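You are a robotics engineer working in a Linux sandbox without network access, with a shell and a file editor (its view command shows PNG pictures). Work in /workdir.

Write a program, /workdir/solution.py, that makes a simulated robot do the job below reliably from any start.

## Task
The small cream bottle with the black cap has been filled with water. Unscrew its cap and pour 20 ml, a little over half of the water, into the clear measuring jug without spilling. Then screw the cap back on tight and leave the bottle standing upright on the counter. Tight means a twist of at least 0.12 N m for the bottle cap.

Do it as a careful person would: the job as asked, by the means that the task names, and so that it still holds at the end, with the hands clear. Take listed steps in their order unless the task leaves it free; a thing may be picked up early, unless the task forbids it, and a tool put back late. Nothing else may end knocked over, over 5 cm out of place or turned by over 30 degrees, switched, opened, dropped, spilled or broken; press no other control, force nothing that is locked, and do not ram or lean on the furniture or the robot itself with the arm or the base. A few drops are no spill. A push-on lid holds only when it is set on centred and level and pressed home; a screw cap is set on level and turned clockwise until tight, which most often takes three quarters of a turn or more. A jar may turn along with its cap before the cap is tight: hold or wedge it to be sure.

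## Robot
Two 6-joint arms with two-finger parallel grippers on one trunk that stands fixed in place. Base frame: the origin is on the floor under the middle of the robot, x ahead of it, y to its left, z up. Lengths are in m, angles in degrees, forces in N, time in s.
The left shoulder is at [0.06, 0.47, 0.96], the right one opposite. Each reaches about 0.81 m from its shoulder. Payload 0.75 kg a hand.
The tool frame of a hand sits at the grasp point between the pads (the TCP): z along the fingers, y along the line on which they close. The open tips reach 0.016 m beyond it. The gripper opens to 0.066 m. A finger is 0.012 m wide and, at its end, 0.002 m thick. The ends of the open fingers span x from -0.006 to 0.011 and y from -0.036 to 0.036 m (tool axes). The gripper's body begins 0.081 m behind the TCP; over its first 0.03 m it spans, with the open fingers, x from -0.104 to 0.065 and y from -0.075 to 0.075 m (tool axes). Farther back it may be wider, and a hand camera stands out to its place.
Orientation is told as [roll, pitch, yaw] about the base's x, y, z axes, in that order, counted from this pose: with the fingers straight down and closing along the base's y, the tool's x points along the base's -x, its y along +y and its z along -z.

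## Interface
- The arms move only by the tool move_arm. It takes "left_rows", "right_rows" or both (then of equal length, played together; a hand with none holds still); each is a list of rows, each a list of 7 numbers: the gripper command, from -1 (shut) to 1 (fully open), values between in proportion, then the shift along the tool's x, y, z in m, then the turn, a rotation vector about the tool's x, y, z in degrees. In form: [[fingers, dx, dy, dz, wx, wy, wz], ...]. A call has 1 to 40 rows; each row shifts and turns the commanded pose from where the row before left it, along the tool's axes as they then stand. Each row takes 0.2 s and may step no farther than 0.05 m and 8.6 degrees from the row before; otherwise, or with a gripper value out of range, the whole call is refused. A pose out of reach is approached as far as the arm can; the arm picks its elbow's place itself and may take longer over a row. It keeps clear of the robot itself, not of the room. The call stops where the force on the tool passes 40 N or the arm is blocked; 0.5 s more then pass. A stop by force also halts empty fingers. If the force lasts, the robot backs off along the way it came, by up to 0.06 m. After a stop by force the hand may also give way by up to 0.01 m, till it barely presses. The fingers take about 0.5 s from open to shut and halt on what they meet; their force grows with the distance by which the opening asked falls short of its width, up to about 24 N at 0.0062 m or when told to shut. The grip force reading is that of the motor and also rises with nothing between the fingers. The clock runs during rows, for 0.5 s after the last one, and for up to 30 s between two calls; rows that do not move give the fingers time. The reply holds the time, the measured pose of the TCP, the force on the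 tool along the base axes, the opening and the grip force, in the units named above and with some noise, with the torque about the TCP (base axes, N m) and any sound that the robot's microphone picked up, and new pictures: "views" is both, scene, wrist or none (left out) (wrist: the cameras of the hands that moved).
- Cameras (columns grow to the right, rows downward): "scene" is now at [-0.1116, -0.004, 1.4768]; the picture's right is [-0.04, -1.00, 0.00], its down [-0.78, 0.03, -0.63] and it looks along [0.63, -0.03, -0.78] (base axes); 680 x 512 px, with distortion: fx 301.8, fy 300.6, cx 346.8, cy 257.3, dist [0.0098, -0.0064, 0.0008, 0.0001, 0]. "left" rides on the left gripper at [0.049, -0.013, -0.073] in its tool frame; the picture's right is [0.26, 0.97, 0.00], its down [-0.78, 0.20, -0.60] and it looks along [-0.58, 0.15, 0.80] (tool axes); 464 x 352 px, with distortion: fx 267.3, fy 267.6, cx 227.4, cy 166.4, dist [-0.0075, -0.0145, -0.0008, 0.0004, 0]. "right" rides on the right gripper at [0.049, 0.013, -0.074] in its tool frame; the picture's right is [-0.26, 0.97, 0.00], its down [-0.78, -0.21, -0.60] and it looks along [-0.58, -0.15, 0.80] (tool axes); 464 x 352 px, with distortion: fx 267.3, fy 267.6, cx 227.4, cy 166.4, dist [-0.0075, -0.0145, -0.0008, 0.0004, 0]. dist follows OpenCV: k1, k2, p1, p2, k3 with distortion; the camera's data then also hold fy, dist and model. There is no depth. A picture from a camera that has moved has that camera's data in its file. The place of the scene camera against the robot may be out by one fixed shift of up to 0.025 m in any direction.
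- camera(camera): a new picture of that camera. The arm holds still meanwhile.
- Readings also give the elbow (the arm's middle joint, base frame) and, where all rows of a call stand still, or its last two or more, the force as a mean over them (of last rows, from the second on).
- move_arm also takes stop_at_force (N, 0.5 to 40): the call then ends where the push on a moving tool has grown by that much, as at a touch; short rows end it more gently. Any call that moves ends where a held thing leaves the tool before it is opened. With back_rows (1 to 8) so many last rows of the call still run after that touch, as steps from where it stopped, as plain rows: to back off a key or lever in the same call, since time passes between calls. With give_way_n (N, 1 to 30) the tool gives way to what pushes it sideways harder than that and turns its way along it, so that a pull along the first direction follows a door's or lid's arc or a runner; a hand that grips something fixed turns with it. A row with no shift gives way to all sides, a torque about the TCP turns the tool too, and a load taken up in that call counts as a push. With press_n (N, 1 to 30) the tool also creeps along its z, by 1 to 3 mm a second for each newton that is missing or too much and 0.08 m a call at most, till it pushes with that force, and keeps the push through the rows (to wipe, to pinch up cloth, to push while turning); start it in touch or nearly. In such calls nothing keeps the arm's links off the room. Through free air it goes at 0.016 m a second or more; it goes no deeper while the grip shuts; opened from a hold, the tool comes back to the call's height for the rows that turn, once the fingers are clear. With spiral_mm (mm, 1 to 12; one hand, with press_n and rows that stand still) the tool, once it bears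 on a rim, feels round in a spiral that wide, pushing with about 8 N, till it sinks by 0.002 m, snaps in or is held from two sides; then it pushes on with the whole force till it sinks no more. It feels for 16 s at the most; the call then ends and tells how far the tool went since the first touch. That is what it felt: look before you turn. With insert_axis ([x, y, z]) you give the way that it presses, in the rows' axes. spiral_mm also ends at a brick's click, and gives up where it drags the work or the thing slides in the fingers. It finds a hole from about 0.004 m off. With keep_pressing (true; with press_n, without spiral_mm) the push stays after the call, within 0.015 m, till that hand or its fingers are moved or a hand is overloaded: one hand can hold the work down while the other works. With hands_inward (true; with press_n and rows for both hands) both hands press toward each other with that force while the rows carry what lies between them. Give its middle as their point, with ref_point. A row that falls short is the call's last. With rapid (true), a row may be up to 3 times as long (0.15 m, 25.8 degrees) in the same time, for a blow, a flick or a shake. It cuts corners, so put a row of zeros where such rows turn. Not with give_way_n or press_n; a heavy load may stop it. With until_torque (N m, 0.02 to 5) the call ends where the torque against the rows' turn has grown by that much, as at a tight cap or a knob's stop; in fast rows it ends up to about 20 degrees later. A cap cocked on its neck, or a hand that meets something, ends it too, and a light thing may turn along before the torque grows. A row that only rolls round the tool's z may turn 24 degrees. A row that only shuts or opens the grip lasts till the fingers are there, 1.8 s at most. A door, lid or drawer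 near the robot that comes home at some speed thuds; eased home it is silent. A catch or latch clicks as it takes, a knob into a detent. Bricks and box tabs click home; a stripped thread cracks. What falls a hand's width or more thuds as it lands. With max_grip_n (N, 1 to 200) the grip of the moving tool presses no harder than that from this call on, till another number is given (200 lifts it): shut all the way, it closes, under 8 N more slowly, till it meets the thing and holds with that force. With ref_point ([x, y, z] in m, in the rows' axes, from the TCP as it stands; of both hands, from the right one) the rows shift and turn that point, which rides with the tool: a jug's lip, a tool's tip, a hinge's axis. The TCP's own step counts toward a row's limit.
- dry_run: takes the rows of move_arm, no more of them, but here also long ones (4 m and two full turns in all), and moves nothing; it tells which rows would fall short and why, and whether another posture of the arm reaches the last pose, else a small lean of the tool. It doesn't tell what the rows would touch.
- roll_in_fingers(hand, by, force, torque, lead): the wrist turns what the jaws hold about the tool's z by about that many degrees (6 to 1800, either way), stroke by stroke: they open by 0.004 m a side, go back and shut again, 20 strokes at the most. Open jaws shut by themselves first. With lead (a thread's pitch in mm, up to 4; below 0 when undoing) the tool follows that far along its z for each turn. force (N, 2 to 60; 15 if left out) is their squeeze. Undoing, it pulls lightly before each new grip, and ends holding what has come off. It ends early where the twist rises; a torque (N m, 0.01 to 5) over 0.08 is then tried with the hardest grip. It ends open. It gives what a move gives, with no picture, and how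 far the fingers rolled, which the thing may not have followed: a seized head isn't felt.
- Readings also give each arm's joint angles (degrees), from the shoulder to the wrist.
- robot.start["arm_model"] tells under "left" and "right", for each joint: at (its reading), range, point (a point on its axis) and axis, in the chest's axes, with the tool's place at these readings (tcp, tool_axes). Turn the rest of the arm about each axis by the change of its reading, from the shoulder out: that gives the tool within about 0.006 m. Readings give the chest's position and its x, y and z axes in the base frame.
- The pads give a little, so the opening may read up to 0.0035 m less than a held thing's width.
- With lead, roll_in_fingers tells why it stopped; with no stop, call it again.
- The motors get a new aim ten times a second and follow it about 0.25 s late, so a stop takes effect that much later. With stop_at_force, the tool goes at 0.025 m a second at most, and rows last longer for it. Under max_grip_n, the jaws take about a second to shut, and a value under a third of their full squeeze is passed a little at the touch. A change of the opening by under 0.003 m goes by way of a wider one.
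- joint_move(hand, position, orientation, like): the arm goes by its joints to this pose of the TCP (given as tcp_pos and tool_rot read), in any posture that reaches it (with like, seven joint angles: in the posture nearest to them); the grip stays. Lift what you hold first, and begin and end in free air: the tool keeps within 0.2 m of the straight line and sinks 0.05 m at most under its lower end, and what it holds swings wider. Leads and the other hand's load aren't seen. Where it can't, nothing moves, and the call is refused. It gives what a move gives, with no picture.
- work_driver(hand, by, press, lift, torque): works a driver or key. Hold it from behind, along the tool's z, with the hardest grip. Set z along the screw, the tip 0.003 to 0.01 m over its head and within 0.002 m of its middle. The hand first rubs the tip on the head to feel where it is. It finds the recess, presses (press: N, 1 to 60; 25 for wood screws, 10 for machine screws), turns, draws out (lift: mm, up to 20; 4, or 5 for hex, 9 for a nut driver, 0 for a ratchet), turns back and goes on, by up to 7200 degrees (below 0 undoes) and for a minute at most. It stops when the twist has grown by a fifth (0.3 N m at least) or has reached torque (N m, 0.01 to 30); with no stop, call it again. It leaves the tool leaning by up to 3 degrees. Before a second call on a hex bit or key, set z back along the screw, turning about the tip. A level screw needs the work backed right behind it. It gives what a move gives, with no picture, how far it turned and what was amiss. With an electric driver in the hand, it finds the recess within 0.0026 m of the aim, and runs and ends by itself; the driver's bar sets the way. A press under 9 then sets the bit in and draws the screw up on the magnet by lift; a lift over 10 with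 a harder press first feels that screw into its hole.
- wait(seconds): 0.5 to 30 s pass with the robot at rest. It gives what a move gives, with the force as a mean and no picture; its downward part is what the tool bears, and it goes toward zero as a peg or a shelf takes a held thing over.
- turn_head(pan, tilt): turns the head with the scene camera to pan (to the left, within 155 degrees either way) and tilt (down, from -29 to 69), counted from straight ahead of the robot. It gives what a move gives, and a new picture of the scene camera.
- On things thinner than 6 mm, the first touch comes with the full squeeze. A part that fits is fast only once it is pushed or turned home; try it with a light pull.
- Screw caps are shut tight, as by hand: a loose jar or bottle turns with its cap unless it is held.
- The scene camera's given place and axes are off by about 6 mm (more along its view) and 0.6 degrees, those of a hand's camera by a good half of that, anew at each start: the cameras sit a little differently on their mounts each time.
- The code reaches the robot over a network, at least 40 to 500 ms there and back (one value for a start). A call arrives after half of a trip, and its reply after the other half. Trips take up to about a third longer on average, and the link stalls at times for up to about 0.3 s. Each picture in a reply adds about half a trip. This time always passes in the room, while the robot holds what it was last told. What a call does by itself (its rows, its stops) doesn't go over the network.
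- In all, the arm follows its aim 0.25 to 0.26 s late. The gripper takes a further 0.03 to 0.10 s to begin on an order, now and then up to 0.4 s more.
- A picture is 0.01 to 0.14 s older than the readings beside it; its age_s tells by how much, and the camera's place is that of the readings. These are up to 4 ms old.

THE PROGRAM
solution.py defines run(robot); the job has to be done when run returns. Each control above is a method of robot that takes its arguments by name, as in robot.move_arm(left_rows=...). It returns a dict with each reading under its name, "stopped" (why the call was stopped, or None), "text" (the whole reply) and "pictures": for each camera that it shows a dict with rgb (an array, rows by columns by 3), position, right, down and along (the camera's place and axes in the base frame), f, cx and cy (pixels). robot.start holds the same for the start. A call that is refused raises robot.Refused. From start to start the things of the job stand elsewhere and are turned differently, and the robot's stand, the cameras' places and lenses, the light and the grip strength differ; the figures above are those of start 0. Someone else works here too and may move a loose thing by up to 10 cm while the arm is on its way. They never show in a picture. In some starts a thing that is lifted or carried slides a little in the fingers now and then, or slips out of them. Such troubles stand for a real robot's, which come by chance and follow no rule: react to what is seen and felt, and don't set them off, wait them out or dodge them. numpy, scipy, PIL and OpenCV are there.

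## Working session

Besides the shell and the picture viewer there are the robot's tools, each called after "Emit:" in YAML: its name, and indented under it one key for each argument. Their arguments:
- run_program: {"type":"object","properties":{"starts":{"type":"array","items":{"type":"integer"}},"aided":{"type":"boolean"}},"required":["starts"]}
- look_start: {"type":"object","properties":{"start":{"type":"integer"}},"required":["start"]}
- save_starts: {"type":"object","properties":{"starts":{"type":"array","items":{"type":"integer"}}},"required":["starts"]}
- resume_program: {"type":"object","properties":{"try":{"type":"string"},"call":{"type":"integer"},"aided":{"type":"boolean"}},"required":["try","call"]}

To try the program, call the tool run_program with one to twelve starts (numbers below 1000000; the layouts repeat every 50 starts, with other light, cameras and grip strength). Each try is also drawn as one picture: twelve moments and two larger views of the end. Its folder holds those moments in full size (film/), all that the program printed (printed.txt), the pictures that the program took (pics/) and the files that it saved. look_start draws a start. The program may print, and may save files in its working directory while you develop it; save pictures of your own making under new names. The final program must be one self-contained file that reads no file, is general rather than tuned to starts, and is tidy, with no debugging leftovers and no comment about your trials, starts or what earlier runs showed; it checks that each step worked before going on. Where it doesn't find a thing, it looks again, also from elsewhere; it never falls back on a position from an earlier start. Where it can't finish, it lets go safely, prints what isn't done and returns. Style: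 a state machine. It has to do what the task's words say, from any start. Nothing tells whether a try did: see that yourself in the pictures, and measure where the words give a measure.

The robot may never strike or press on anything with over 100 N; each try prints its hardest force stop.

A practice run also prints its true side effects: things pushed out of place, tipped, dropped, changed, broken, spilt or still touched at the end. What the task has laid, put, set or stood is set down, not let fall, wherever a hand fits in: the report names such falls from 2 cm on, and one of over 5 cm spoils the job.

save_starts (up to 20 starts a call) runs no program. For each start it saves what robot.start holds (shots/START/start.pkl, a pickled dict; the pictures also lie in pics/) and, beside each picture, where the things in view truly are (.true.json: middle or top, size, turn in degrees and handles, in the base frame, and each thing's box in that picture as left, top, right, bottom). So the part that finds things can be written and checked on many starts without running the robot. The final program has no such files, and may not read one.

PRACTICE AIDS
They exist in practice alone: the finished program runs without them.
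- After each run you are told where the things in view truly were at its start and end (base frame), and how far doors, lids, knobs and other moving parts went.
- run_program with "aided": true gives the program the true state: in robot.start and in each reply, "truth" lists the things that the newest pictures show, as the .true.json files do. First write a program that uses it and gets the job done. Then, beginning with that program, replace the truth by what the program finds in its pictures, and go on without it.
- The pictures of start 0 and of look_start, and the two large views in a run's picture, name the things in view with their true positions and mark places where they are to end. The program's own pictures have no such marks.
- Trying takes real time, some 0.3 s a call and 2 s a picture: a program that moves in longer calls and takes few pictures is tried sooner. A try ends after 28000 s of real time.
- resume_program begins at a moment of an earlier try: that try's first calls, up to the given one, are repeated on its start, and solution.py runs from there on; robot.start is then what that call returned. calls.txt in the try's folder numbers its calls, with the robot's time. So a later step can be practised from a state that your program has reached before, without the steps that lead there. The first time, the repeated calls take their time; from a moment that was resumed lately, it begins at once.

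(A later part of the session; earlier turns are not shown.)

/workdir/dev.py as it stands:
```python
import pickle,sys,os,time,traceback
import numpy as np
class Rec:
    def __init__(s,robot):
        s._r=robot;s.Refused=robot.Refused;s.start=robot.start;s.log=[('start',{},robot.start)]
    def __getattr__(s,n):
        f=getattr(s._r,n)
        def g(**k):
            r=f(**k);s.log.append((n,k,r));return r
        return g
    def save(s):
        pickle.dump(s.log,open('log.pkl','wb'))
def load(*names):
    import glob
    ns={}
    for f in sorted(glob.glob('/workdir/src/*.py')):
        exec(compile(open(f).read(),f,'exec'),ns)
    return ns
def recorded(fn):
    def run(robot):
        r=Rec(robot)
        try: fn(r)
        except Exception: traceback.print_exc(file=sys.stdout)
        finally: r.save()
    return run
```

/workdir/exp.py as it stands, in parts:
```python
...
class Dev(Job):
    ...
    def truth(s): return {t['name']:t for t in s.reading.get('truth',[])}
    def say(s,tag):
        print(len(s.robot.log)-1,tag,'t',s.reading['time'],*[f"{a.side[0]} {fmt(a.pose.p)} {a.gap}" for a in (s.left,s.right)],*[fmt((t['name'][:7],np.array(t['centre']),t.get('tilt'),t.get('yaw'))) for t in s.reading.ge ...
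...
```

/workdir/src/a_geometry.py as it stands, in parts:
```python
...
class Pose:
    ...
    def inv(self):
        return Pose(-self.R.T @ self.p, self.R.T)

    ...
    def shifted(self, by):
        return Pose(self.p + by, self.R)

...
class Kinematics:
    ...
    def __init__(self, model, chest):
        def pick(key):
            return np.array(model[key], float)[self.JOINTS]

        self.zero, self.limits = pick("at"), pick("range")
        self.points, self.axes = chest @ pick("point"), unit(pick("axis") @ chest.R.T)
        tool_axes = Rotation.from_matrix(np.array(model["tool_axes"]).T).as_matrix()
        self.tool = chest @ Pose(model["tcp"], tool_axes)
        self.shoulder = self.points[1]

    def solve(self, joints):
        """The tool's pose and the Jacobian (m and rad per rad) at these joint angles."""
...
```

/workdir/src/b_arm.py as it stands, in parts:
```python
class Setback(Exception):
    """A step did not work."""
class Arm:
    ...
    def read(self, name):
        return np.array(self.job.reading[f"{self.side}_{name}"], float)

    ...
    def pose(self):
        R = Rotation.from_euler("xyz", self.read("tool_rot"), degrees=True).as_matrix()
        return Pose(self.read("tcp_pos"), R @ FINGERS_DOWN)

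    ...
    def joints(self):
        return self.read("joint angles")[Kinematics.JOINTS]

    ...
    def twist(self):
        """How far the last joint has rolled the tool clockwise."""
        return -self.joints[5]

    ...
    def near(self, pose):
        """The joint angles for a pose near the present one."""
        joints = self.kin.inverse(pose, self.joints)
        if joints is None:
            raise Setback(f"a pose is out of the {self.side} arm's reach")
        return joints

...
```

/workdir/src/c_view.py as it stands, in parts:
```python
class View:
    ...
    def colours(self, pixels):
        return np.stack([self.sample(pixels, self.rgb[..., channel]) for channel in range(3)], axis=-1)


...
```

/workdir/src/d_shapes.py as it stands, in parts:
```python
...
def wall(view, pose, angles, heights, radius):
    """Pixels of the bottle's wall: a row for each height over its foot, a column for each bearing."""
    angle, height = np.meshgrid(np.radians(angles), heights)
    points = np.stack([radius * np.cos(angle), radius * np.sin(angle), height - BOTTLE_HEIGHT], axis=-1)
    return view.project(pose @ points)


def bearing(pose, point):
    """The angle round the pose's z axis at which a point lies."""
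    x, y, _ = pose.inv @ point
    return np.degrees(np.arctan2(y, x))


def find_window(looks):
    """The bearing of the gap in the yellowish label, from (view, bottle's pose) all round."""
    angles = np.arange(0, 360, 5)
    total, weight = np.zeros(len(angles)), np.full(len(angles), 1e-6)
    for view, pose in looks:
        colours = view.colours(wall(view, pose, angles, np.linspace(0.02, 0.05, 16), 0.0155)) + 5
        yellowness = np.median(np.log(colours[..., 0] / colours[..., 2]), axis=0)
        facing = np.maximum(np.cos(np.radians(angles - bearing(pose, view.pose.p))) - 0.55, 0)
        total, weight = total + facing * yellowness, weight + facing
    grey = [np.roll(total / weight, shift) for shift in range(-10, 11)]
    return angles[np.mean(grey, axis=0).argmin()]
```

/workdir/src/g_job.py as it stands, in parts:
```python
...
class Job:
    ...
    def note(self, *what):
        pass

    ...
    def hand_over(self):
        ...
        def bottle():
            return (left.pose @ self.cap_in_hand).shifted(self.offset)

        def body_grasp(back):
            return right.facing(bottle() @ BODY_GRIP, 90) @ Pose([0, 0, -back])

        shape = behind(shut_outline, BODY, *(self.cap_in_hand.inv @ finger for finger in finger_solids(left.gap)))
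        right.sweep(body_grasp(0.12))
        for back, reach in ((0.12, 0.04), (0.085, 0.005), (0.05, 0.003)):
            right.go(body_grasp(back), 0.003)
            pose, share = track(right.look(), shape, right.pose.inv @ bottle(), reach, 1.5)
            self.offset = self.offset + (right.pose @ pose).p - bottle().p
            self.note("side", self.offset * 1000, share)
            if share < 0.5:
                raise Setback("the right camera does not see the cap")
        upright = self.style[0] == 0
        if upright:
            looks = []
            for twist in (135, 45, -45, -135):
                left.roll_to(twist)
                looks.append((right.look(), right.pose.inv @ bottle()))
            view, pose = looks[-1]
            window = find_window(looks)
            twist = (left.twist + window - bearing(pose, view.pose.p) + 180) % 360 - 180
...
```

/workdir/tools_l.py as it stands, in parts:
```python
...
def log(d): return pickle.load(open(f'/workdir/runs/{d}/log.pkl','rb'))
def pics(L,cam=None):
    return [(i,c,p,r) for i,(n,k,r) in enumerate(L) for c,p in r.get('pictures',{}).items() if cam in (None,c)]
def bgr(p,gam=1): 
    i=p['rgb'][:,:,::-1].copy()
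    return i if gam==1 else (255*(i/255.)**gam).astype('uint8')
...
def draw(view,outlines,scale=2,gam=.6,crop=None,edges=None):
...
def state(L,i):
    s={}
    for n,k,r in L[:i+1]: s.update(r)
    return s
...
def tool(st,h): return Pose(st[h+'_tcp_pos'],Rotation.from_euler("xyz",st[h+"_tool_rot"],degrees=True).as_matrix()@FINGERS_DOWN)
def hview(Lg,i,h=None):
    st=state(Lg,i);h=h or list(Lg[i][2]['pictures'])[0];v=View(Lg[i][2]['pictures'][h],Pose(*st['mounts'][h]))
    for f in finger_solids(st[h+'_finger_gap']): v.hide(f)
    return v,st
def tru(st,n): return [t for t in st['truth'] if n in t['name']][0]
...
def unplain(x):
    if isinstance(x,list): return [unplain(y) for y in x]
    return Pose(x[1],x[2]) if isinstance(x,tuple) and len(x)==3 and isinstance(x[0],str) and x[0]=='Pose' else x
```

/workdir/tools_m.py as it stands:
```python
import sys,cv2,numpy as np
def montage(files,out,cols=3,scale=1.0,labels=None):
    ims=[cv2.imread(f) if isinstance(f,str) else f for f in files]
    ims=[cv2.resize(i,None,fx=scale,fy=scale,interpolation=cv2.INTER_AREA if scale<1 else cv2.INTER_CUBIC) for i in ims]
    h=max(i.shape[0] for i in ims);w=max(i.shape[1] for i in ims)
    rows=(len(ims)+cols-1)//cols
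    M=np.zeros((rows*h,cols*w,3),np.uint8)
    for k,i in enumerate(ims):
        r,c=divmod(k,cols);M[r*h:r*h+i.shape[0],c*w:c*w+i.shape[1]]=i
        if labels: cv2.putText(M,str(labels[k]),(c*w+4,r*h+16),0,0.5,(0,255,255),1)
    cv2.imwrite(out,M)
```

```bash
cd /workdir && cat > tmp/v1.py <<'E'
from tools_l import *
L=log('015_start2')
for i,(n,k,r) in enumerate(L):
    if i>243 and n=='move_arm': print(i,[x for x in k if x!='left_rows'],r['stopped'],r['left_joint angles'][6],r['left_torque'],r['right_torque'])
E
./py tmp/v1.py
```

```text
244 ['right_rows'] None -170.9 [-0.33, -0.09, -0.04] [-0.41, 0.06, 0.04]
245 [] None -1.1 [-0.08, -0.23, -0.03] [-0.24, 0.05, 0.02]
247 [] None -1.0 [-0.08, -0.28, 0.01] [-0.2, 0.02, 0.05]
248 [] None -0.8 [-0.16, -0.32, 0.02] [-0.17, 0.06, 0.02]
249 [] None -0.7 [0.34, 0.18, -0.07] [-0.19, -0.01, 0.03]
250 [] None -0.9 [-0.1, -0.25, 0.1] [-0.14, -0.01, 0.04]
251 [] None -0.9 [0.09, 0.25, -0.06] [-0.14, 0.03, 0.05]
252 [] None -0.9 [-0.11, -0.23, 0.0] [-0.14, 0.01, 0.0]
253 [] None -0.9 [0.37, 0.17, -0.01] [-0.11, 0.0, 0.0]
255 [] None -0.9 [0.33, 0.17, -0.02] [-0.09, -0.01, 0.06]
256 [] None -1.4 [-0.27, -0.18, 0.1] [-0.14, 0.02, -0.01]
257 [] None -1.4 [0.17, 0.33, -0.04] [-0.06, 0.06, 0.0]
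258 [] None -1.3 [-0.09, -0.24, 0.03] [-0.05, 0.01, -0.02]
259 [] None -1.3 [-0.05, -0.01, 0.02] [-0.04, 0.01, 0.01]
260 [] None -1.3 [-0.16, -0.33, 0.09] [-0.08, 0.0, 0.0]
262 [] None -1.3 [0.29, 0.23, -0.05] [-0.04, 0.04, 0.01]
263 [] None -1.3 [-0.07, -0.21, 0.04] [-0.03, 0.01, 0.02]
265 [] None 118.9 [0.01, -0.1, -0.02] [-0.02, -0.03, 0.05]
267 [] None 118.9 [0.17, 0.0, 0.02] [-0.16, 0.0, 0.02]
269 [] None 107.4 [-0.08, -0.28, 0.09] [-0.31, 0.04, -0.03]
270 [] None 95.2 [-0.14, -0.4, 0.11] [-0.35, 0.13, -0.02]
271 [] None 83.3 [-0.16, -0.29, 0.09] [-0.27, 0.06, 0.02]
272 [] None 71.3 [-0.17, -0.25, 0.09] [-0.25, 0.05, -0.04]
273 [] None 59.3 [-0.02, -0.2, 0.07] [-0.25, 0.02, 0.03]
274 [] None 47.5 [-0.15, -0.22, 0.08] [-0.25, 0.06, -0.01]
275 [] None 36.0 [-0.18, -0.37, 0.2] [-0.37, 0.1, -0.08]
276 [] None 24.1 [0.33, -0.21, 0.26] [-0.17, 0.02, -0.17]
277 [] None 12.7 [-0.11, -0.23, 0.48] [-0.21, 0.03, -0.38]
278 [] None 0.2 [-0.37, -0.3, 0.44] [0.41, -0.06, -0.33]
279 [] None -11.3 [-0.47, -0.23, 0.52] [0.16, -0.01, -0.45]
280 [] None -22.9 [0.02, 0.31, 0.51] [-0.01, 0.08, -0.5]
281 [] None -35.5 [-0.44, -0.37, 0.47] [-0.21, 0.16, -0.33]
282 [] None -47.0 [-0.35, -0.24, 0.53] [-0.22, 0.12, -0.4]
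283 [] None -58.9 [-0.22, -0.17, 0.54] [-0.16, 0.03, -0.47]
284 [] None -71.2 [-0.1, -0.21, 0.47] [-0.05, 0.08, -0.41]
```

Emit:
run_program:
  starts: [0,1,5,8]
  aided: true

```text
start 0: the program ran to its end; ended at 173 s after 100 calls; force stops 0; side effects: gel tipped; gel is still touched; gel/cap is still touched; picture: runs/017_start0/film.png
truly, at the start (base frame, m): shower gel bottle middle [0.241, 0.228, 0.845], turned 97.0 degrees; measuring jug middle [0.298, -0.219, 0.872], turned 107.0 degrees; bottle cap middle [0.241, 0.228, 0.886], turned 97.0 degrees
truly, at the end (base frame, m): shower gel bottle middle [0.331, -0.305, 1.044], turned -4.0 degrees; measuring jug middle [0.298, -0.219, 0.872], turned 107.0 degrees; bottle cap middle [0.254, 0.383, 1.157], turned -53.0 degrees; cleaning cloth middle [0.636, -0.245, 0.818]; round tray middle [0.642, -0.245, 0.815], turned -90.0 degrees

start 1: the program ran to its end; ended at 204 s after 106 calls; force stops 0; side effects: gel tipped; gel is still touched; gel/cap is still touched; picture: runs/017_start1/film.png
truly, at the start (base frame, m): shower gel bottle middle [0.475, 0.162, 0.845], turned -165.0 degrees; measuring jug middle [0.378, -0.26, 0.872], turned 55.0 degrees; bottle cap middle [0.475, 0.162, 0.886], turned -165.0 degrees
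truly, at the end (base frame, m): shower gel bottle middle [0.385, -0.35, 1.043], turned -44.0 degrees; measuring jug middle [0.378, -0.26, 0.872], turned 55.0 degrees; bottle cap middle [0.255, 0.384, 1.153], turned -23.0 degrees; cleaning cloth middle [0.686, -0.296, 0.818]; round tray middle [0.692, -0.295, 0.815], turned -90.0 degrees
truly, parts that move: basin stopper slides from 0 (shut) to 13 (open) mm: 13 at the start, 13 to 13 on the way, 13 at the end

start 5: the program ran to its end; ended at 69 s after 43 calls; force stops 0; side effects: gel/cap is still touched; picture: runs/017_start5/film.png
truly, at the start (base frame, m): shower gel bottle middle [0.496, 0.012, 0.845], turned -160.0 degrees; measuring jug middle [0.509, -0.359, 0.872], turned 88.0 degrees; bottle cap middle [0.496, 0.012, 0.886], turned -160.0 degrees
truly, at the end (base frame, m): shower gel bottle middle [0.287, 0.189, 1.074], turned 146.0 degrees; measuring jug middle [0.509, -0.359, 0.872], turned 88.0 degrees; bottle cap middle [0.287, 0.187, 1.115], turned 146.0 degrees

start 8: the program ran to its end; ended at 230 s after 109 calls; force stops 0; side effects: gel tipped; gel is still touched; gel/cap is still touched; picture: runs/017_start8/film.png
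truly, at the start (base frame, m): shower gel bottle middle [0.358, 0.046, 0.845], turned -62.0 degrees; measuring jug middle [0.378, -0.153, 0.872], turned 144.0 degrees; bottle cap middle [0.358, 0.046, 0.886], turned -62.0 degrees
truly, at the end (base frame, m): shower gel bottle middle [0.431, -0.237, 1.048], turned -25.0 degrees; measuring jug middle [0.378, -0.153, 0.872], turned 144.0 degrees; bottle cap middle [0.255, 0.384, 1.154], turned -31.0 degrees; cleaning cloth middle [0.686, -0.246, 0.818]; round tray middle [0.692, -0.245, 0.815], turned -90.0 degrees
truly, parts that move: towel ring turns from 0 (shut) to 100 (open) degrees: 0 at the start, 0 to 0 on the way, 0 at the end
```

```bash
cd /workdir && sed -i 's/^    def say(s,tag):/    def say(s,tag,full=False):\n        if not full: return print(len(s.robot.log)-1,tag,"t",s.reading["time"],*[fmt((np.array(t["centre"]),t.get("tilt"),t.get("yaw"))) for t in s.reading.get("truth",[]) if "shower" in t["name"]])/' exp.py; for s in 0 5; do echo == $s; sed 's/ l \[.*(shower / (/; s/(measuri.*//' runs/017_start$s/out.txt | cut -c1-220; done; tail -n 12 runs/017_start8/out.txt | cut -c1-200
```

```text
== 0
4 == survey t 4.0 ( [0.241 0.228 0.845] 0 97) 
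5 jug [0.306 -0.247 0.800] -0.01758
6 bottle [0.247 0.210 0.892] 0.7132
6 == pick_up t 8.6 ( [0.241 0.228 0.845] 0 97) 
8 fits (([239.2 237.4 887.2][0.052 -0.048 0.997] 1) ([185.1 233.1 888.7][0.026 -0.029 0.999] 0.3537))
9 jug [0.306 -0.247 0.800] -0.01895
9 style (0 0)
14 cap [-2.6 1.6 68.8][-0.078 0.015 -0.997] 0.9778
18 cap [-1.5 0.6 29.9][-0.069 0.017 -0.997] 0.9889
22 cap [-1.488 -0.540 -0.357][-0.045 0.017 -0.999] 1
23 gap 0.0225
25 cap [-1.375 0.410 -0.471][-0.041 0.025 -0.999] 1
25 == carry t 35.0 ( [0.241 0.231 0.888] 1 97) 
30 cap [-1.851 0.415 -0.015][-0.054 0.019 -0.998] 1
30 == hand_over t 42.9 ( [0.283 0.179 1.080] 2 49) 
33 side [12.7 -5.6 1.2] 0.9412
37 side [11.0 -7.2 0.7] 0.96
41 side [9.9 -8.3 1.0] 0.8387
49 window 230 -14.61
56 gap 0.0264
58 == unscrew t 85.6 ( [0.281 0.177 1.078] 2 114) 
62 cap [0.5 -0.9 33.2][-0.050 0.036 -0.998] 0.7556
66 cap [-0.5 -0.7 14.9][-0.000 0.008 -1.000] 0.7556
70 cap [-0.068 0.286 1.614][0.016 -0.000 -1.000] 0.7556
72 cap [-0.128 0.253 1.867][0.011 0.002 -1.000] 0.7778
75 gap 0.0227
85 == go_to_jug t 120.5 ( [0.279 0.177 1.078] 3 114) 
87 jug [0.306 -0.247 0.800] -0.01793
89 jug [0.307 -0.247 0.800] -0.01752
92 == pour t 140.3 ( [0.326 -0.288 1.050] 3 77) 
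Traceback (most recent call last):
  File "/workdir/dev.py", line 22, in run
    try: fn(r)
         ~~^^^
  File "solution.py", line 8, in run
    while s!='done': s=getattr(j,s)();j.mark(s)
                       ~~~~~~~~~~~~^^
  File "/workdir/src/g_job.py", line 256, in pour
    right.roll_to(0, 5)
    ~~~~~~~~~~~~~^^^^^^
  File "/workdir/src/b_arm.py", line 178, in roll_to
    start, by = self.aim, twist + self.near(self.aim)[5]
                                  ~~~~~~~~~^^^^^^^^^^
  File "/workdir/src/b_arm.py", line 73, in near
    raise Setback(f"a pose is out of the {self.side} arm's reach")
Setback: a pose is out of the right arm's reach
== 5
4 == survey t 5.1 ( [0.496 0.012 0.845] 0 -160) 
5 jug [0.501 -0.375 0.800] -0.01213
6 bottle [0.493 0.008 0.892] 0.9937
6 == pick_up t 10.0 ( [0.496 0.012 0.845] 0 -160) 
8 fits (([503.4 15.5 885.8][0.046 0.029 0.998] 1) ([558.9 -153.7 891.5][0.033 0.021 0.999] 0.3) ([540.9 99.6 897.6][0.015 -0.022 1.000] 0.3506))
9 jug [0.503 -0.375 0.800] -0.01103
9 style (30 0)
14 cap [-2.8 -3.4 67.3][-0.501 0.053 -0.864] 1
18 cap [-3.5 1.7 31.0][-0.514 0.056 -0.856] 1
23 cap [-4.0 0.9 1.8][-0.527 0.059 -0.848] 0.9556
24 gap 0.0226
26 cap [-4.0 0.8 1.8][-0.522 0.053 -0.851] 1
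26 == carry t 40.8 ( [0.494 0.015 0.870] 2 -159) 
31 cap [-4.0 0.8 1.9][-0.527 0.053 -0.848] 0.7255
31 == hand_over t 49.7 ( [0.288 0.189 1.074] 2 146) 
35 side [-32.1 17.6 1.1] 0.8493
39 side [-27.4 17.5 5.0] 0.9184
43 side [-24.9 17.7 4.3] 0.4516
Traceback (most recent call last):
  File "/workdir/dev.py", line 22, in run
    try: fn(r)
         ~~^^^
  File "solution.py", line 8, in run
    while s!='done': s=getattr(j,s)();j.mark(s)
                       ~~~~~~~~~~~~^^
  File "/workdir/src/g_job.py", line 168, in hand_over
    raise Setback("the right camera does not see the cap")
Setback: the right camera does not see the cap
  File "solution.py", line 8, in run
    while s!='done': s=getattr(j,s)();j.mark(s)
                       ~~~~~~~~~~~~^^
  File "/workdir/src/g_job.py", line 256, in pour
    right.roll_to(0, 5)
    ~~~~~~~~~~~~~^^^^^^
  File "/workdir/src/b_arm.py", line 178, in roll_to
    start, by = self.aim, twist + self.near(self.aim)[5]
                                  ~~~~~~~~~^^^^^^^^^^
  File "/workdir/src/b_arm.py", line 73, in near
    raise Setback(f"a pose is out of the {self.side} arm's reach")
Setback: a pose is out of the right arm's reach
```

```bash
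cd /workdir && cat > tmp/v1.py <<'E'
from tools_l import *
L=log('017_start0')
for i,(n,k,r) in enumerate(L):
    if i>90: print(i,n,len(k.get('right_rows',[])),r['time'],r['right_joint angles'],r['right_tcp_pos'],r['right_tool_rot'],r['aims']['right'][0])
E
./py tmp/v1.py
```

```text
91 move_arm 3 139.1 [32.1, -28.2, 0.0, 161.8, -0.8, -43.8, 0.9] [0.3366, -0.2942, 1.0464] [129.8, -89.6, -97.1] [ 0.335 -0.294  1.041]
92 move_arm 3 140.3 [32.5, -28.2, 0.0, 161.9, -0.3, -43.3, 0.2] [0.336, -0.2938, 1.0442] [6.4, -89.7, 26.3] [ 0.335 -0.293  1.046]Traceback (most recent call last):
  File "<string>", line 1, in <module>
    import sys;sys.path.insert(0,'/workdir');exec(compile(open('tmp/v1.py').read(),'tmp/v1.py','exec'))
                                             ~~~~^^^^^^^^^^^^^^^^^^^^^^^^^^^^^^^^^^^^^^^^^^^^^^^^^^^^^^
  File "tmp/v1.py", line 4, in <module>
    if i>90: print(i,n,len(k.get('right_rows',[])),r['time'],r['right_joint angles'],r['right_tcp_pos'],r['right_tool_rot'],r['aims']['right'][0])
                                                   ~^^^^^^^^
KeyError: 'time'
```

```bash
cd /workdir && sed -i "s/if i>90:/if i>92 and 'time' in r:/" tmp/v1.py; ./py tmp/v1.py
```

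```text
94 move_arm 15 144.0 [32.0, -28.2, 0.0, 161.9, -1.4, -43.5, -62.8] [0.3357, -0.2937, 1.045] [-89.9, -26.2, 123.0] [ 0.335 -0.293  1.046]
95 move_arm 40 152.6 [32.2, -28.3, 0.0, 162.0, -0.9, -44.1, -120.5] [0.3353, -0.2939, 1.0467] [-90.5, 31.2, 122.7] [ 0.335 -0.293  1.046]
96 move_arm 40 161.2 [30.8, -28.2, 0.0, 162.0, -3.5, -43.4, -175.9] [0.3366, -0.2954, 1.0436] [-75.0, 88.3, 138.2] [ 0.335 -0.293  1.046]
97 move_arm 22 166.2 [19.5, -29.3, 0.0, 161.7, -24.5, -43.3, -175.5] [0.3406, -0.3102, 1.0421] [82.1, 76.5, -61.6] [ 0.335 -0.293  1.046]
98 wait 0 171.8 [19.5, -29.4, 0.0, 161.5, -24.6, -43.3, -175.5] [0.3413, -0.3101, 1.0439] [83.5, 76.4, -60.3] [ 0.335 -0.293  1.046]
100 turn_head 0 173.2 [19.4, -29.4, 0.0, 161.5, -24.6, -43.3, -175.6] [0.3414, -0.3101, 1.0443] [83.7, 76.4, -60.1] [ 0.335 -0.293  1.046]
```

```bash
cd /workdir && python - <<'E'
p='src/b_arm.py';s=open(p).read()
s=s.replace("return -self.joints[5]","return self.kin.clockwise * self.joints[5]")
s=s.replace("twist + self.near(self.aim)[5]","twist - self.kin.clockwise * self.near(self.aim)[5]")
open(p,'w').write(s)
p='src/a_geometry.py';s=open(p).read()
s=s.replace("        self.shoulder = self.points[1]\n","        self.shoulder = self.points[1]\n        self.clockwise = np.sign(self.axes[5] @ self.tool.axis)\n")
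open(p,'w').write(s)
E
cat > tmp/v1.py <<'E'
from tools_l import *
ims=[];lab=[]
for s in (0,1,8):
    L=log(f'017_start{s}')
    iu=[i for i,(n,k,r) in enumerate(L) if 'job' in r];J=[L[i][2]['job'][0] for i in iu]
    k=[n for n,j in enumerate(J) if 'offset' in j][0];off=J[k]['offset'];cih=unplain(J[k-1]['cap_in_hand'])
    P=[x[0] for x in pics(L,'right') if x[0]<iu[k]][-5:]
    for i in P:
        v,st=hview(L,i,'right');p=tool(st,'right').inv@(tool(st,'left')@cih).shifted(off)
        ims.append(draw(v,[(BODY,p),(RING,p)],1,.7,(100,0,260,260)));lab.append(f"{s}:{i} {tru(st,'shower')['yaw']} b{bearing(p,v.pose.p):.0f}")
        c=v.colours(wall(v,p,bearing(p,v.pose.p)+np.arange(-60,61,10),np.linspace(.02,.05,16),.0155))+5
        print(s,i,np.round(100*np.median(np.log(c[...,0]/c[...,2]),0)).astype(int))
montage(ims,'tmp/a.png',5,1.3,lab)
E
./py tmp/v1.py; grep window runs/017*/out.txt
```

```text
0 43 [25 27 29 29 24  6 27 31 32 36 36 38 39]
0 45 [25 24 21 25 14 11 27 29 32 36 38 39 41]
0 47 [25 26 26 18 19 13 19 19 20 22 21 21 21]
0 49 [26 26 29 30 27 15 28 30 32 33 35 33 24]
0 55 [25 25 19 16 16 15 18 16 17 30 38 42 44]
1 46 [10 18 20 12  6 22 23 25 30 32 32 32 31]
1 48 [10  7  7  6 -7  9  8  8 10  7 11 33 32]
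1 50 [20 21 20 13  5 22 23 26 19 13 15 14 12]
1 52 [20 21 21 18 11 23 24 27 28 31 33 32 32]
1 57 [13 14  6  6  5  5  6  7  8 10  6  6  6]
8 44 [15 18 22 22 11 -5  8 10 11 13 14 15 14]
8 46 [16 18 23 22 12  3 22 24 27 29 31 31 33]
8 48 [16 18 23 23 20 16 24 25 28 30 30 32 33]
8 50 [15 15 12 10 10  7 23 24 27 28 30 31 31]
8 55 [15 16 16  9  8 10  8  8  9 10 10  7  3]
runs/017_start0/out.txt:49 window 230 -14.61
runs/017_start1/out.txt:52 window 295 35.46
runs/017_start8/out.txt:50 window 45 166.4
```

View /workdir/tmp/a.png

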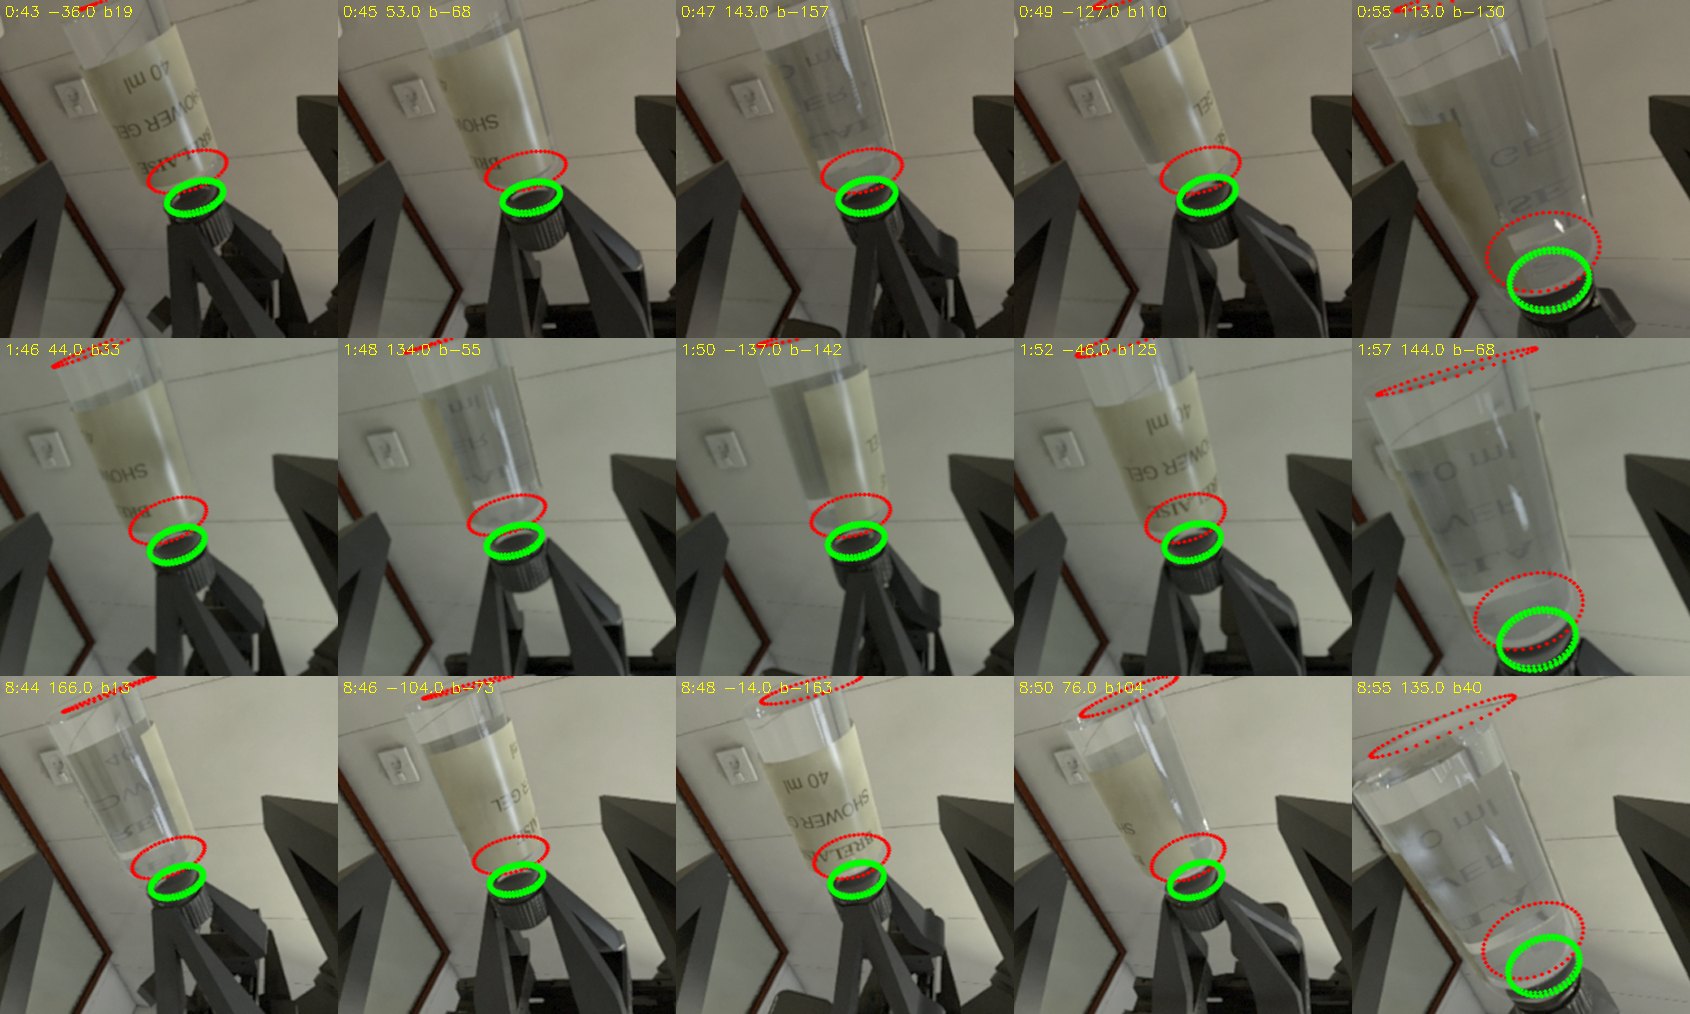

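```bash
cd /workdir && python - <<'E'
p='src/d_shapes.py';s=open(p).read()
s=s[:s.index('def find_window')]+'''def find_window(looks):
    """The bearing of the gap in the yellowish label, from (view, bottle's pose) all round."""
    angles = np.array([bearing(pose, view.pose.p) + np.arange(-45, 46, 5) for view, pose in looks])
    colours = np.array([view.colours(wall(view, pose, seen, np.linspace(0.02, 0.05, 16), 0.0155)) + 5
                        for (view, pose), seen in zip(looks, angles)])
    yellowness = np.median(np.log(colours[..., 0] / colours[..., 2]), axis=1)
    greyness = yellowness.max(axis=0) - yellowness
    grey = np.clip(greyness / np.maximum(greyness.max(axis=0), 0.03), 0.3, 0.7) - 0.5
    centres = np.arange(0, 360, 3)
    nearness = np.cos(np.radians(angles.ravel() - centres[:, None]))
    return centres[(np.clip(4 * (nearness - 0.35), -1, 1) @ grey.ravel()).argmax()]
'''
open(p,'w').write(s)
p='src/g_job.py';s=open(p).read()
s=s.replace('''            self.offset = self.offset + (right.pose @ pose).p - bottle().p
            self.note("side", self.offset * 1000, share)
            if share < 0.5:
                raise Setback("the right camera does not see the cap")
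''','''            if share > 0.55:
                self.offset = self.offset + (right.pose @ pose).p - bottle().p
            elif back == 0.12:
                raise Setback("the right camera does not see the cap")
            self.note("side", self.offset * 1000, share)
''')
open(p,'w').write(s)
E
cat > tmp/v1.py <<'E'
from tools_l import *
for s in (0,1,8):
    L=log(f'017_start{s}')
    iu=[i for i,(n,k,r) in enumerate(L) if 'job' in r];J=[L[i][2]['job'][0] for i in iu]
    k=[n for n,j in enumerate(J) if 'offset' in j][0];off=J[k]['offset'];cih=unplain(J[k-1]['cap_in_hand'])
    P=[x[0] for x in pics(L,'right') if x[0]<iu[k]][-5:-1];looks=[]
    for i in P:
        v,st=hview(L,i,'right');p=tool(st,'right').inv@(tool(st,'left')@cih).shifted(off);looks.append((v,p))
    w=find_window(looks);print(s,w,(tru(st,'shower')['yaw']-(w-bearing(p,v.pose.p)))%360)
E
./py tmp/v1.py
```

```text
0 225 117.8056896057164
1 294 145.1394550124062
8 48 131.70988239012627
```

Emit:
run_program:
  starts: [0,1,5,8]
  aided: true

```text
start 0: the program ran to its end; ended at 256 s after 159 calls; force stops 0; side effects: gel is still touched; gel/cap is still touched; picture: runs/018_start0/film.png
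truly, at the start (base frame, m): shower gel bottle middle [0.241, 0.228, 0.845], turned 97.0 degrees; measuring jug middle [0.298, -0.219, 0.872], turned 107.0 degrees; bottle cap middle [0.241, 0.228, 0.886], turned 97.0 degrees
truly, at the end (base frame, m): shower gel bottle middle [0.279, 0.179, 1.073], turned 123.0 degrees; measuring jug middle [0.298, -0.219, 0.872], turned 107.0 degrees; bottle cap middle [0.28, 0.18, 1.117], turned -73.0 degrees

start 1: the program ran to its end; ended at 381 s after 213 calls; force stops 0; side effects: none; picture: runs/018_start1/film.png
truly, at the start (base frame, m): shower gel bottle middle [0.475, 0.162, 0.845], turned -165.0 degrees; measuring jug middle [0.378, -0.26, 0.872], turned 55.0 degrees; bottle cap middle [0.475, 0.162, 0.886], turned -165.0 degrees
truly, at the end (base frame, m): shower gel bottle middle [0.479, 0.162, 0.845], turned 159.0 degrees; measuring jug middle [0.378, -0.26, 0.872], turned 55.0 degrees
truly, parts that move: basin stopper slides from 0 (shut) to 13 (open) mm: 13 at the start, 13 to 13 on the way, 13 at the end

start 5: the program ran to its end; ended at 380 s after 223 calls; force stops 0; side effects: gel is still touched; picture: runs/018_start5/film.png
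truly, at the start (base frame, m): shower gel bottle middle [0.496, 0.012, 0.845], turned -160.0 degrees; measuring jug middle [0.509, -0.359, 0.872], turned 88.0 degrees; bottle cap middle [0.496, 0.012, 0.886], turned -160.0 degrees
truly, at the end (base frame, m): shower gel bottle middle [0.275, 0.192, 1.075], turned 123.0 degrees; measuring jug middle [0.509, -0.359, 0.872], turned 88.0 degrees; bottle cap middle [0.276, 0.187, 1.115], turned 12.0 degrees
truly, parts that move: towel ring turns from 0 (shut) to 100 (open) degrees: 0 at the start, 0 to 0 on the way, 0 at the end

start 8: the program ran to its end; ended at 417 s after 210 calls; force stops 0; side effects: none; picture: runs/018_start8/film.png
truly, at the start (base frame, m): shower gel bottle middle [0.358, 0.046, 0.845], turned -62.0 degrees; measuring jug middle [0.378, -0.153, 0.872], turned 144.0 degrees; bottle cap middle [0.358, 0.046, 0.886], turned -62.0 degrees
truly, at the end (base frame, m): shower gel bottle middle [0.359, 0.047, 0.845], turned 130.0 degrees; measuring jug middle [0.378, -0.153, 0.872], turned 144.0 degrees
truly, parts that move: towel ring turns from 0 (shut) to 100 (open) degrees: 0 at the start, 0 to 0 on the way, 0 at the end
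```

```bash
cd /workdir && for s in 0 5 1; do echo == $s; sed -n '/== unscrew/,$p' runs/018_start$s/out.txt | grep -v '^  \|Traceback\| jug ' | cut -c1-200; done
```

```text
== 0
65 == unscrew t 93.4 ([0.280 0.179 1.077] 2 124)
69 cap [1.3 0.3 29.8][-0.051 0.017 -0.999] 0.7333
72 cap [-1.1 1.5 16.4][-0.017 0.010 -1.000] 0.7556
75 cap [-0.807 -0.096 1.681][0.001 0.002 -1.000] 0.7444
77 cap [-0.890 -0.209 1.621][-0.003 0.001 -1.000] 0.7333
80 gap 0.0226
90 == go_to_jug t 125.7 ([0.279 0.179 1.078] 2 123)
97 == pour t 144.9 ([0.327 -0.289 1.050] 3 86)
122 == come_back t 211.1 ([0.326 -0.289 1.053] 3 86)
130 == set_cap_on t 226.7 ([0.281 0.179 1.077] 2 123)
133 neck [-0.090 0.183 2.453][-0.004 -0.002 -1.000] 0.9091 [0.4 0.0 -44.9][-0.004 0.007 1.000] 0.7703
143 neck [0.036 0.219 2.284][-0.004 0.004 -1.000] 0.7407 [1.1 -0.9 -30.3][-0.004 0.001 1.000] 0.8571
147 neck [-0.023 0.265 2.367][-0.003 0.006 -1.000] 0.7778 [0.8 -0.3 -20.2][-0.009 0.000 1.000] 0.9149
149 neck [0.010 0.264 2.327][-0.003 0.008 -1.000] 0.7593 [0.6 -0.2 -20.0][-0.009 -0.003 1.000] 0.8542
155 neck [0.045 0.267 2.321][-0.001 0.005 -1.000] 0.6852 [0.8 0.1 -12.5][-0.004 -0.004 1.000] 0.9744
159 neck [3.7 -0.7 -2.8][-0.002 0.012 -1.000] 0.5 [3.0 -2.4 -8.0][-0.005 -0.014 1.000] 0
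Setback: the bottle's neck is not where it should be
== 5
100 == unscrew t 149.8 ([0.271 0.195 1.073] 7 124)
104 cap [5.8 -4.2 30.3][-0.074 -0.013 -0.997] 0.7333
107 cap [-0.8 1.3 15.3][-0.012 -0.001 -1.000] 0.7444
112 cap [0.034 -0.001 0.434][0.006 0.008 -1.000] 0.7444
118 cap [-0.295 0.287 1.414][0.005 0.004 -1.000] 0.7444
121 gap 0.0224
131 == go_to_jug t 193.3 ([0.270 0.195 1.074] 6 125)
138 == pour t 215.1 ([0.512 -0.458 1.042] 6 53)
163 == come_back t 283.0 ([0.511 -0.457 1.042] 8 52)
174 == set_cap_on t 306.9 ([0.276 0.192 1.074] 7 123)
178 neck [-1.1 0.3 4.1][0.005 -0.001 -1.000] 0.6909 [5.1 -1.6 -42.2][0.001 0.005 1.000] 0.7945
182 neck [-1.2 0.2 4.1][0.001 -0.006 -1.000] 0.7273 [0.6 -0.2 -28.5][0.001 0.009 1.000] 0.7761
185 neck [-1.3 0.3 4.2][-0.001 -0.008 -1.000] 0.7455 [0.9 -0.0 -19.0][0.002 0.014 1.000] 0.7778
188 neck [-1.0 0.2 4.0][0.005 -0.009 -1.000] 0.7636 [-0.4 0.4 -20.8][0.014 0.006 1.000] 0.7797
192 neck [-1.1 0.2 4.2][0.009 -0.013 -1.000] 0.6364 [0.3 -0.8 -10.2][0.019 0.006 1.000] 0.7436
196 neck [-1.6 0.3 4.8][0.006 -0.018 -1.000] 0.5088 [-0.677 0.470 -2.148][0.020 0.004 1.000] 1
197 == screw_on t 328.7 ([0.277 0.191 1.073] 6 123)
198 turned 164.2 [0.050 0.580 0.080] [0.100 -0.320 -0.050]
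207 cap [1.492 -1.616 0.249][-0.045 -0.030 -0.999] 0.7111
211 cap [-0.679 -0.235 0.888][-0.017 0.003 -1.000] 0.7444
213 gap 0.0228
214 move_arm STOP stopped in row 28 (left hand): the torque grew by the amount asked; the commanded pose is now the measured one
215 turned -64.7 [-0.040 0.000 -0.270] [-0.160 0.090 0.170]
217 == take_back t 369.5 ([0.275 0.192 1.075] 7 123)
223 cap [3.8 7.6 45.3][-0.481 0.094 -0.872] 0.3222
Setback: the cap is not where it should be
== 1
61 == unscrew t 103.2 ([0.283 0.176 1.075] 2 143)
66 cap [2.8 0.5 33.4][-0.064 -0.028 -0.998] 0.7444
69 cap [-1.1 -1.3 14.2][0.013 0.007 -1.000] 0.7667
76 cap [0.515 -0.426 0.801][-0.003 -0.005 -1.000] 0.7556
78 cap [0.658 -0.472 0.985][-0.003 -0.006 -1.000] 0.7556
81 gap 0.022
91 == go_to_jug t 146.0 ([0.282 0.177 1.075] 1 143)
98 == pour t 166.6 ([0.380 -0.328 1.038] 2 96)
123 == come_back t 235.6 ([0.379 -0.328 1.039] 1 95)
129 == set_cap_on t 250.4 ([0.282 0.176 1.075] 1 143)
136 neck [-1.6 0.2 3.2][0.004 0.003 -1.000] 0.7368 [-3.1 2.7 -42.7][-0.003 -0.011 1.000] 0.6495
141 neck [-1.5 0.2 3.1][0.012 0.009 -1.000] 0.7018 [1.6 -0.0 -31.2][-0.003 -0.023 1.000] 0.7846
145 neck [-1.5 0.3 3.1][0.015 0.008 -1.000] 0.7018 [0.1 0.3 -19.8][0.000 -0.025 1.000] 0.8113
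147 neck [-1.5 0.3 3.1][0.016 0.007 -1.000] 0.7193 [0.1 0.3 -19.9][0.002 -0.025 1.000] 0.8302
152 neck [-1.3 0.2 3.1][0.023 0.010 -1.000] 0.6842 [0.5 -0.2 -11.0][0.003 -0.031 1.000] 0.973
156 neck [-1.7 0.3 3.5][0.022 0.010 -1.000] 0.386 [-0.848 0.160 -1.173][0.004 -0.034 0.999] 1
157 == screw_on t 279.8 ([0.282 0.176 1.070] 1 143)
158 turned 164.6 [-0.250 -0.170 0.060] [-0.050 -0.010 -0.050]
165 cap [1.2 -0.7 4.4][-0.064 -0.025 -0.998] 0.7222
168 cap [-0.434 -0.457 0.409][0.004 -0.003 -1.000] 0.7333
170 gap 0.0219
171 move_arm STOP stopped in row 29 (left hand): the torque grew by the amount asked; the commanded pose is now the measured one
172 turned -58.8 [0.140 0.170 0.080] [-0.380 0.150 -0.100]
174 == take_back t 315.6 ([0.281 0.177 1.071] 2 143)
180 cap [2.4 -0.6 41.2][-0.064 -0.020 -0.998] 0.7444
184 cap [-1.2 0.3 21.8][-0.062 -0.020 -0.998] 0.7444
188 cap [-0.531 0.276 0.461][-0.027 -0.023 -0.999] 0.7444
189 gap 0.0225
192 == put_down t 344.4 ([0.280 0.177 1.071] 2 142)
193 cap [-0.497 -0.114 0.489][-0.026 -0.020 -0.999] 1
206 down [1.287 -0.951 0.285]
210 cap [-6.4 1.5 40.7][-0.029 0.014 -0.999] 0.9667
213 == done t 380.4 ([0.479 0.162 0.845] 0 159)
```

```bash
cd /workdir && cat > tmp/v1.py <<'E'
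from tools_l import *
ims=[];lab=[]
for s,ids in ((0,[69,77,133,149,155,159]),(5,[104,118,178,192,196,223])):
    L=log(f'018_start{s}')
    for i in ids:
        ims.append(bgr(L[i][2]['pictures']['left'],.6)[0:230,110:340]);lab.append(f"{s}:{i}")
montage(ims,'tmp/a.png',6,1.4,lab)
L=log('018_start0')
for i in range(149,159):
    r=L[i][2]
    if 'time' in r: print(i,r['left_tcp_pos'],r['aims']['left'][0],r['left_joint angles'],r['right_tcp_pos'])
E
./py tmp/v1.py
```

```text
150 [0.2853, 0.185, 1.1372] [0.282 0.189 1.144] [50.8, 5.9, 0.0, 67.8, 1.8, 110.5, -0.8] [0.2929, 0.1788, 1.0714]
151 [0.2851, 0.1838, 1.137] [0.283 0.185 1.14 ] [50.9, 5.9, 0.0, 67.9, 1.7, 110.3, -0.8] [0.2929, 0.179, 1.0714]
152 [0.2851, 0.1838, 1.1371] [0.284 0.187 1.14 ] [50.8, 5.9, 0.0, 67.8, 1.9, 110.3, -0.8] [0.2929, 0.179, 1.0714]
153 [0.2848, 0.1842, 1.1372] [0.282 0.187 1.14 ] [50.8, 5.9, 0.0, 67.9, 1.9, 110.4, -0.8] [0.2929, 0.1791, 1.0713]
154 [0.2846, 0.1843, 1.137] [0.283 0.186 1.138] [50.8, 5.9, 0.0, 67.9, 1.9, 110.4, -0.8] [0.2929, 0.1791, 1.0712]
156 [0.2831, 0.1855, 1.1279] [0.281 0.19  1.132] [50.9, 4.7, 0.0, 71.3, 1.9, 107.9, -0.8] [0.2915, 0.1795, 1.0702]
157 [0.283, 0.1856, 1.1268] [0.285 0.188 1.125] [50.9, 4.4, 0.0, 71.8, 1.9, 107.4, -0.8] [0.2914, 0.1794, 1.0689]
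158 [0.283, 0.1856, 1.1266] [0.284 0.187 1.126] [50.9, 4.4, 0.0, 71.8, 1.9, 107.3, -0.8] [0.2914, 0.1793, 1.0686]
```

View /workdir/tmp/a.png

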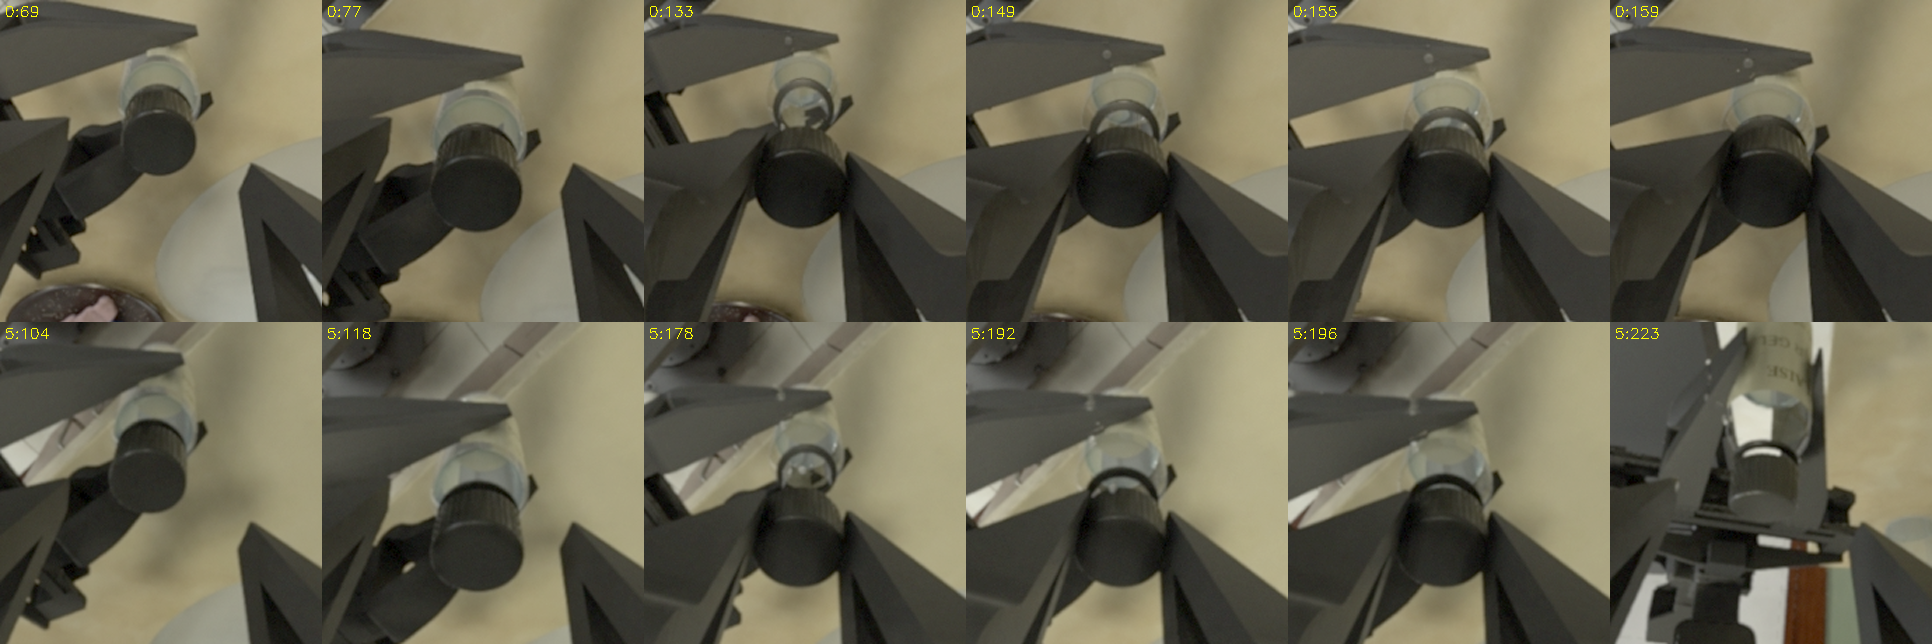

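```bash
cd /workdir && cat > tmp/v1.py <<'E'
from tools_l import *
ims=[];lab=[]
for s in (0,1,5,8):
    L=log(f'018_start{s}')
    m=[i for i,(n,k,r) in enumerate(L) if n=='wait'];a,b=m[0]-3,m[5]+1
    for i,c,p,r in pics(L,'right'):
        if a<=i<=b:
            ims.append(bgr(p,.7)[0:290,110:350]);lab.append(f"{s}:{i} {tru(state(L,i),'shower').get('tilt')}")
montage(ims,'tmp/a.png',7,1.1,lab)
E
./py tmp/v1.py
```

```text
(no output)
```

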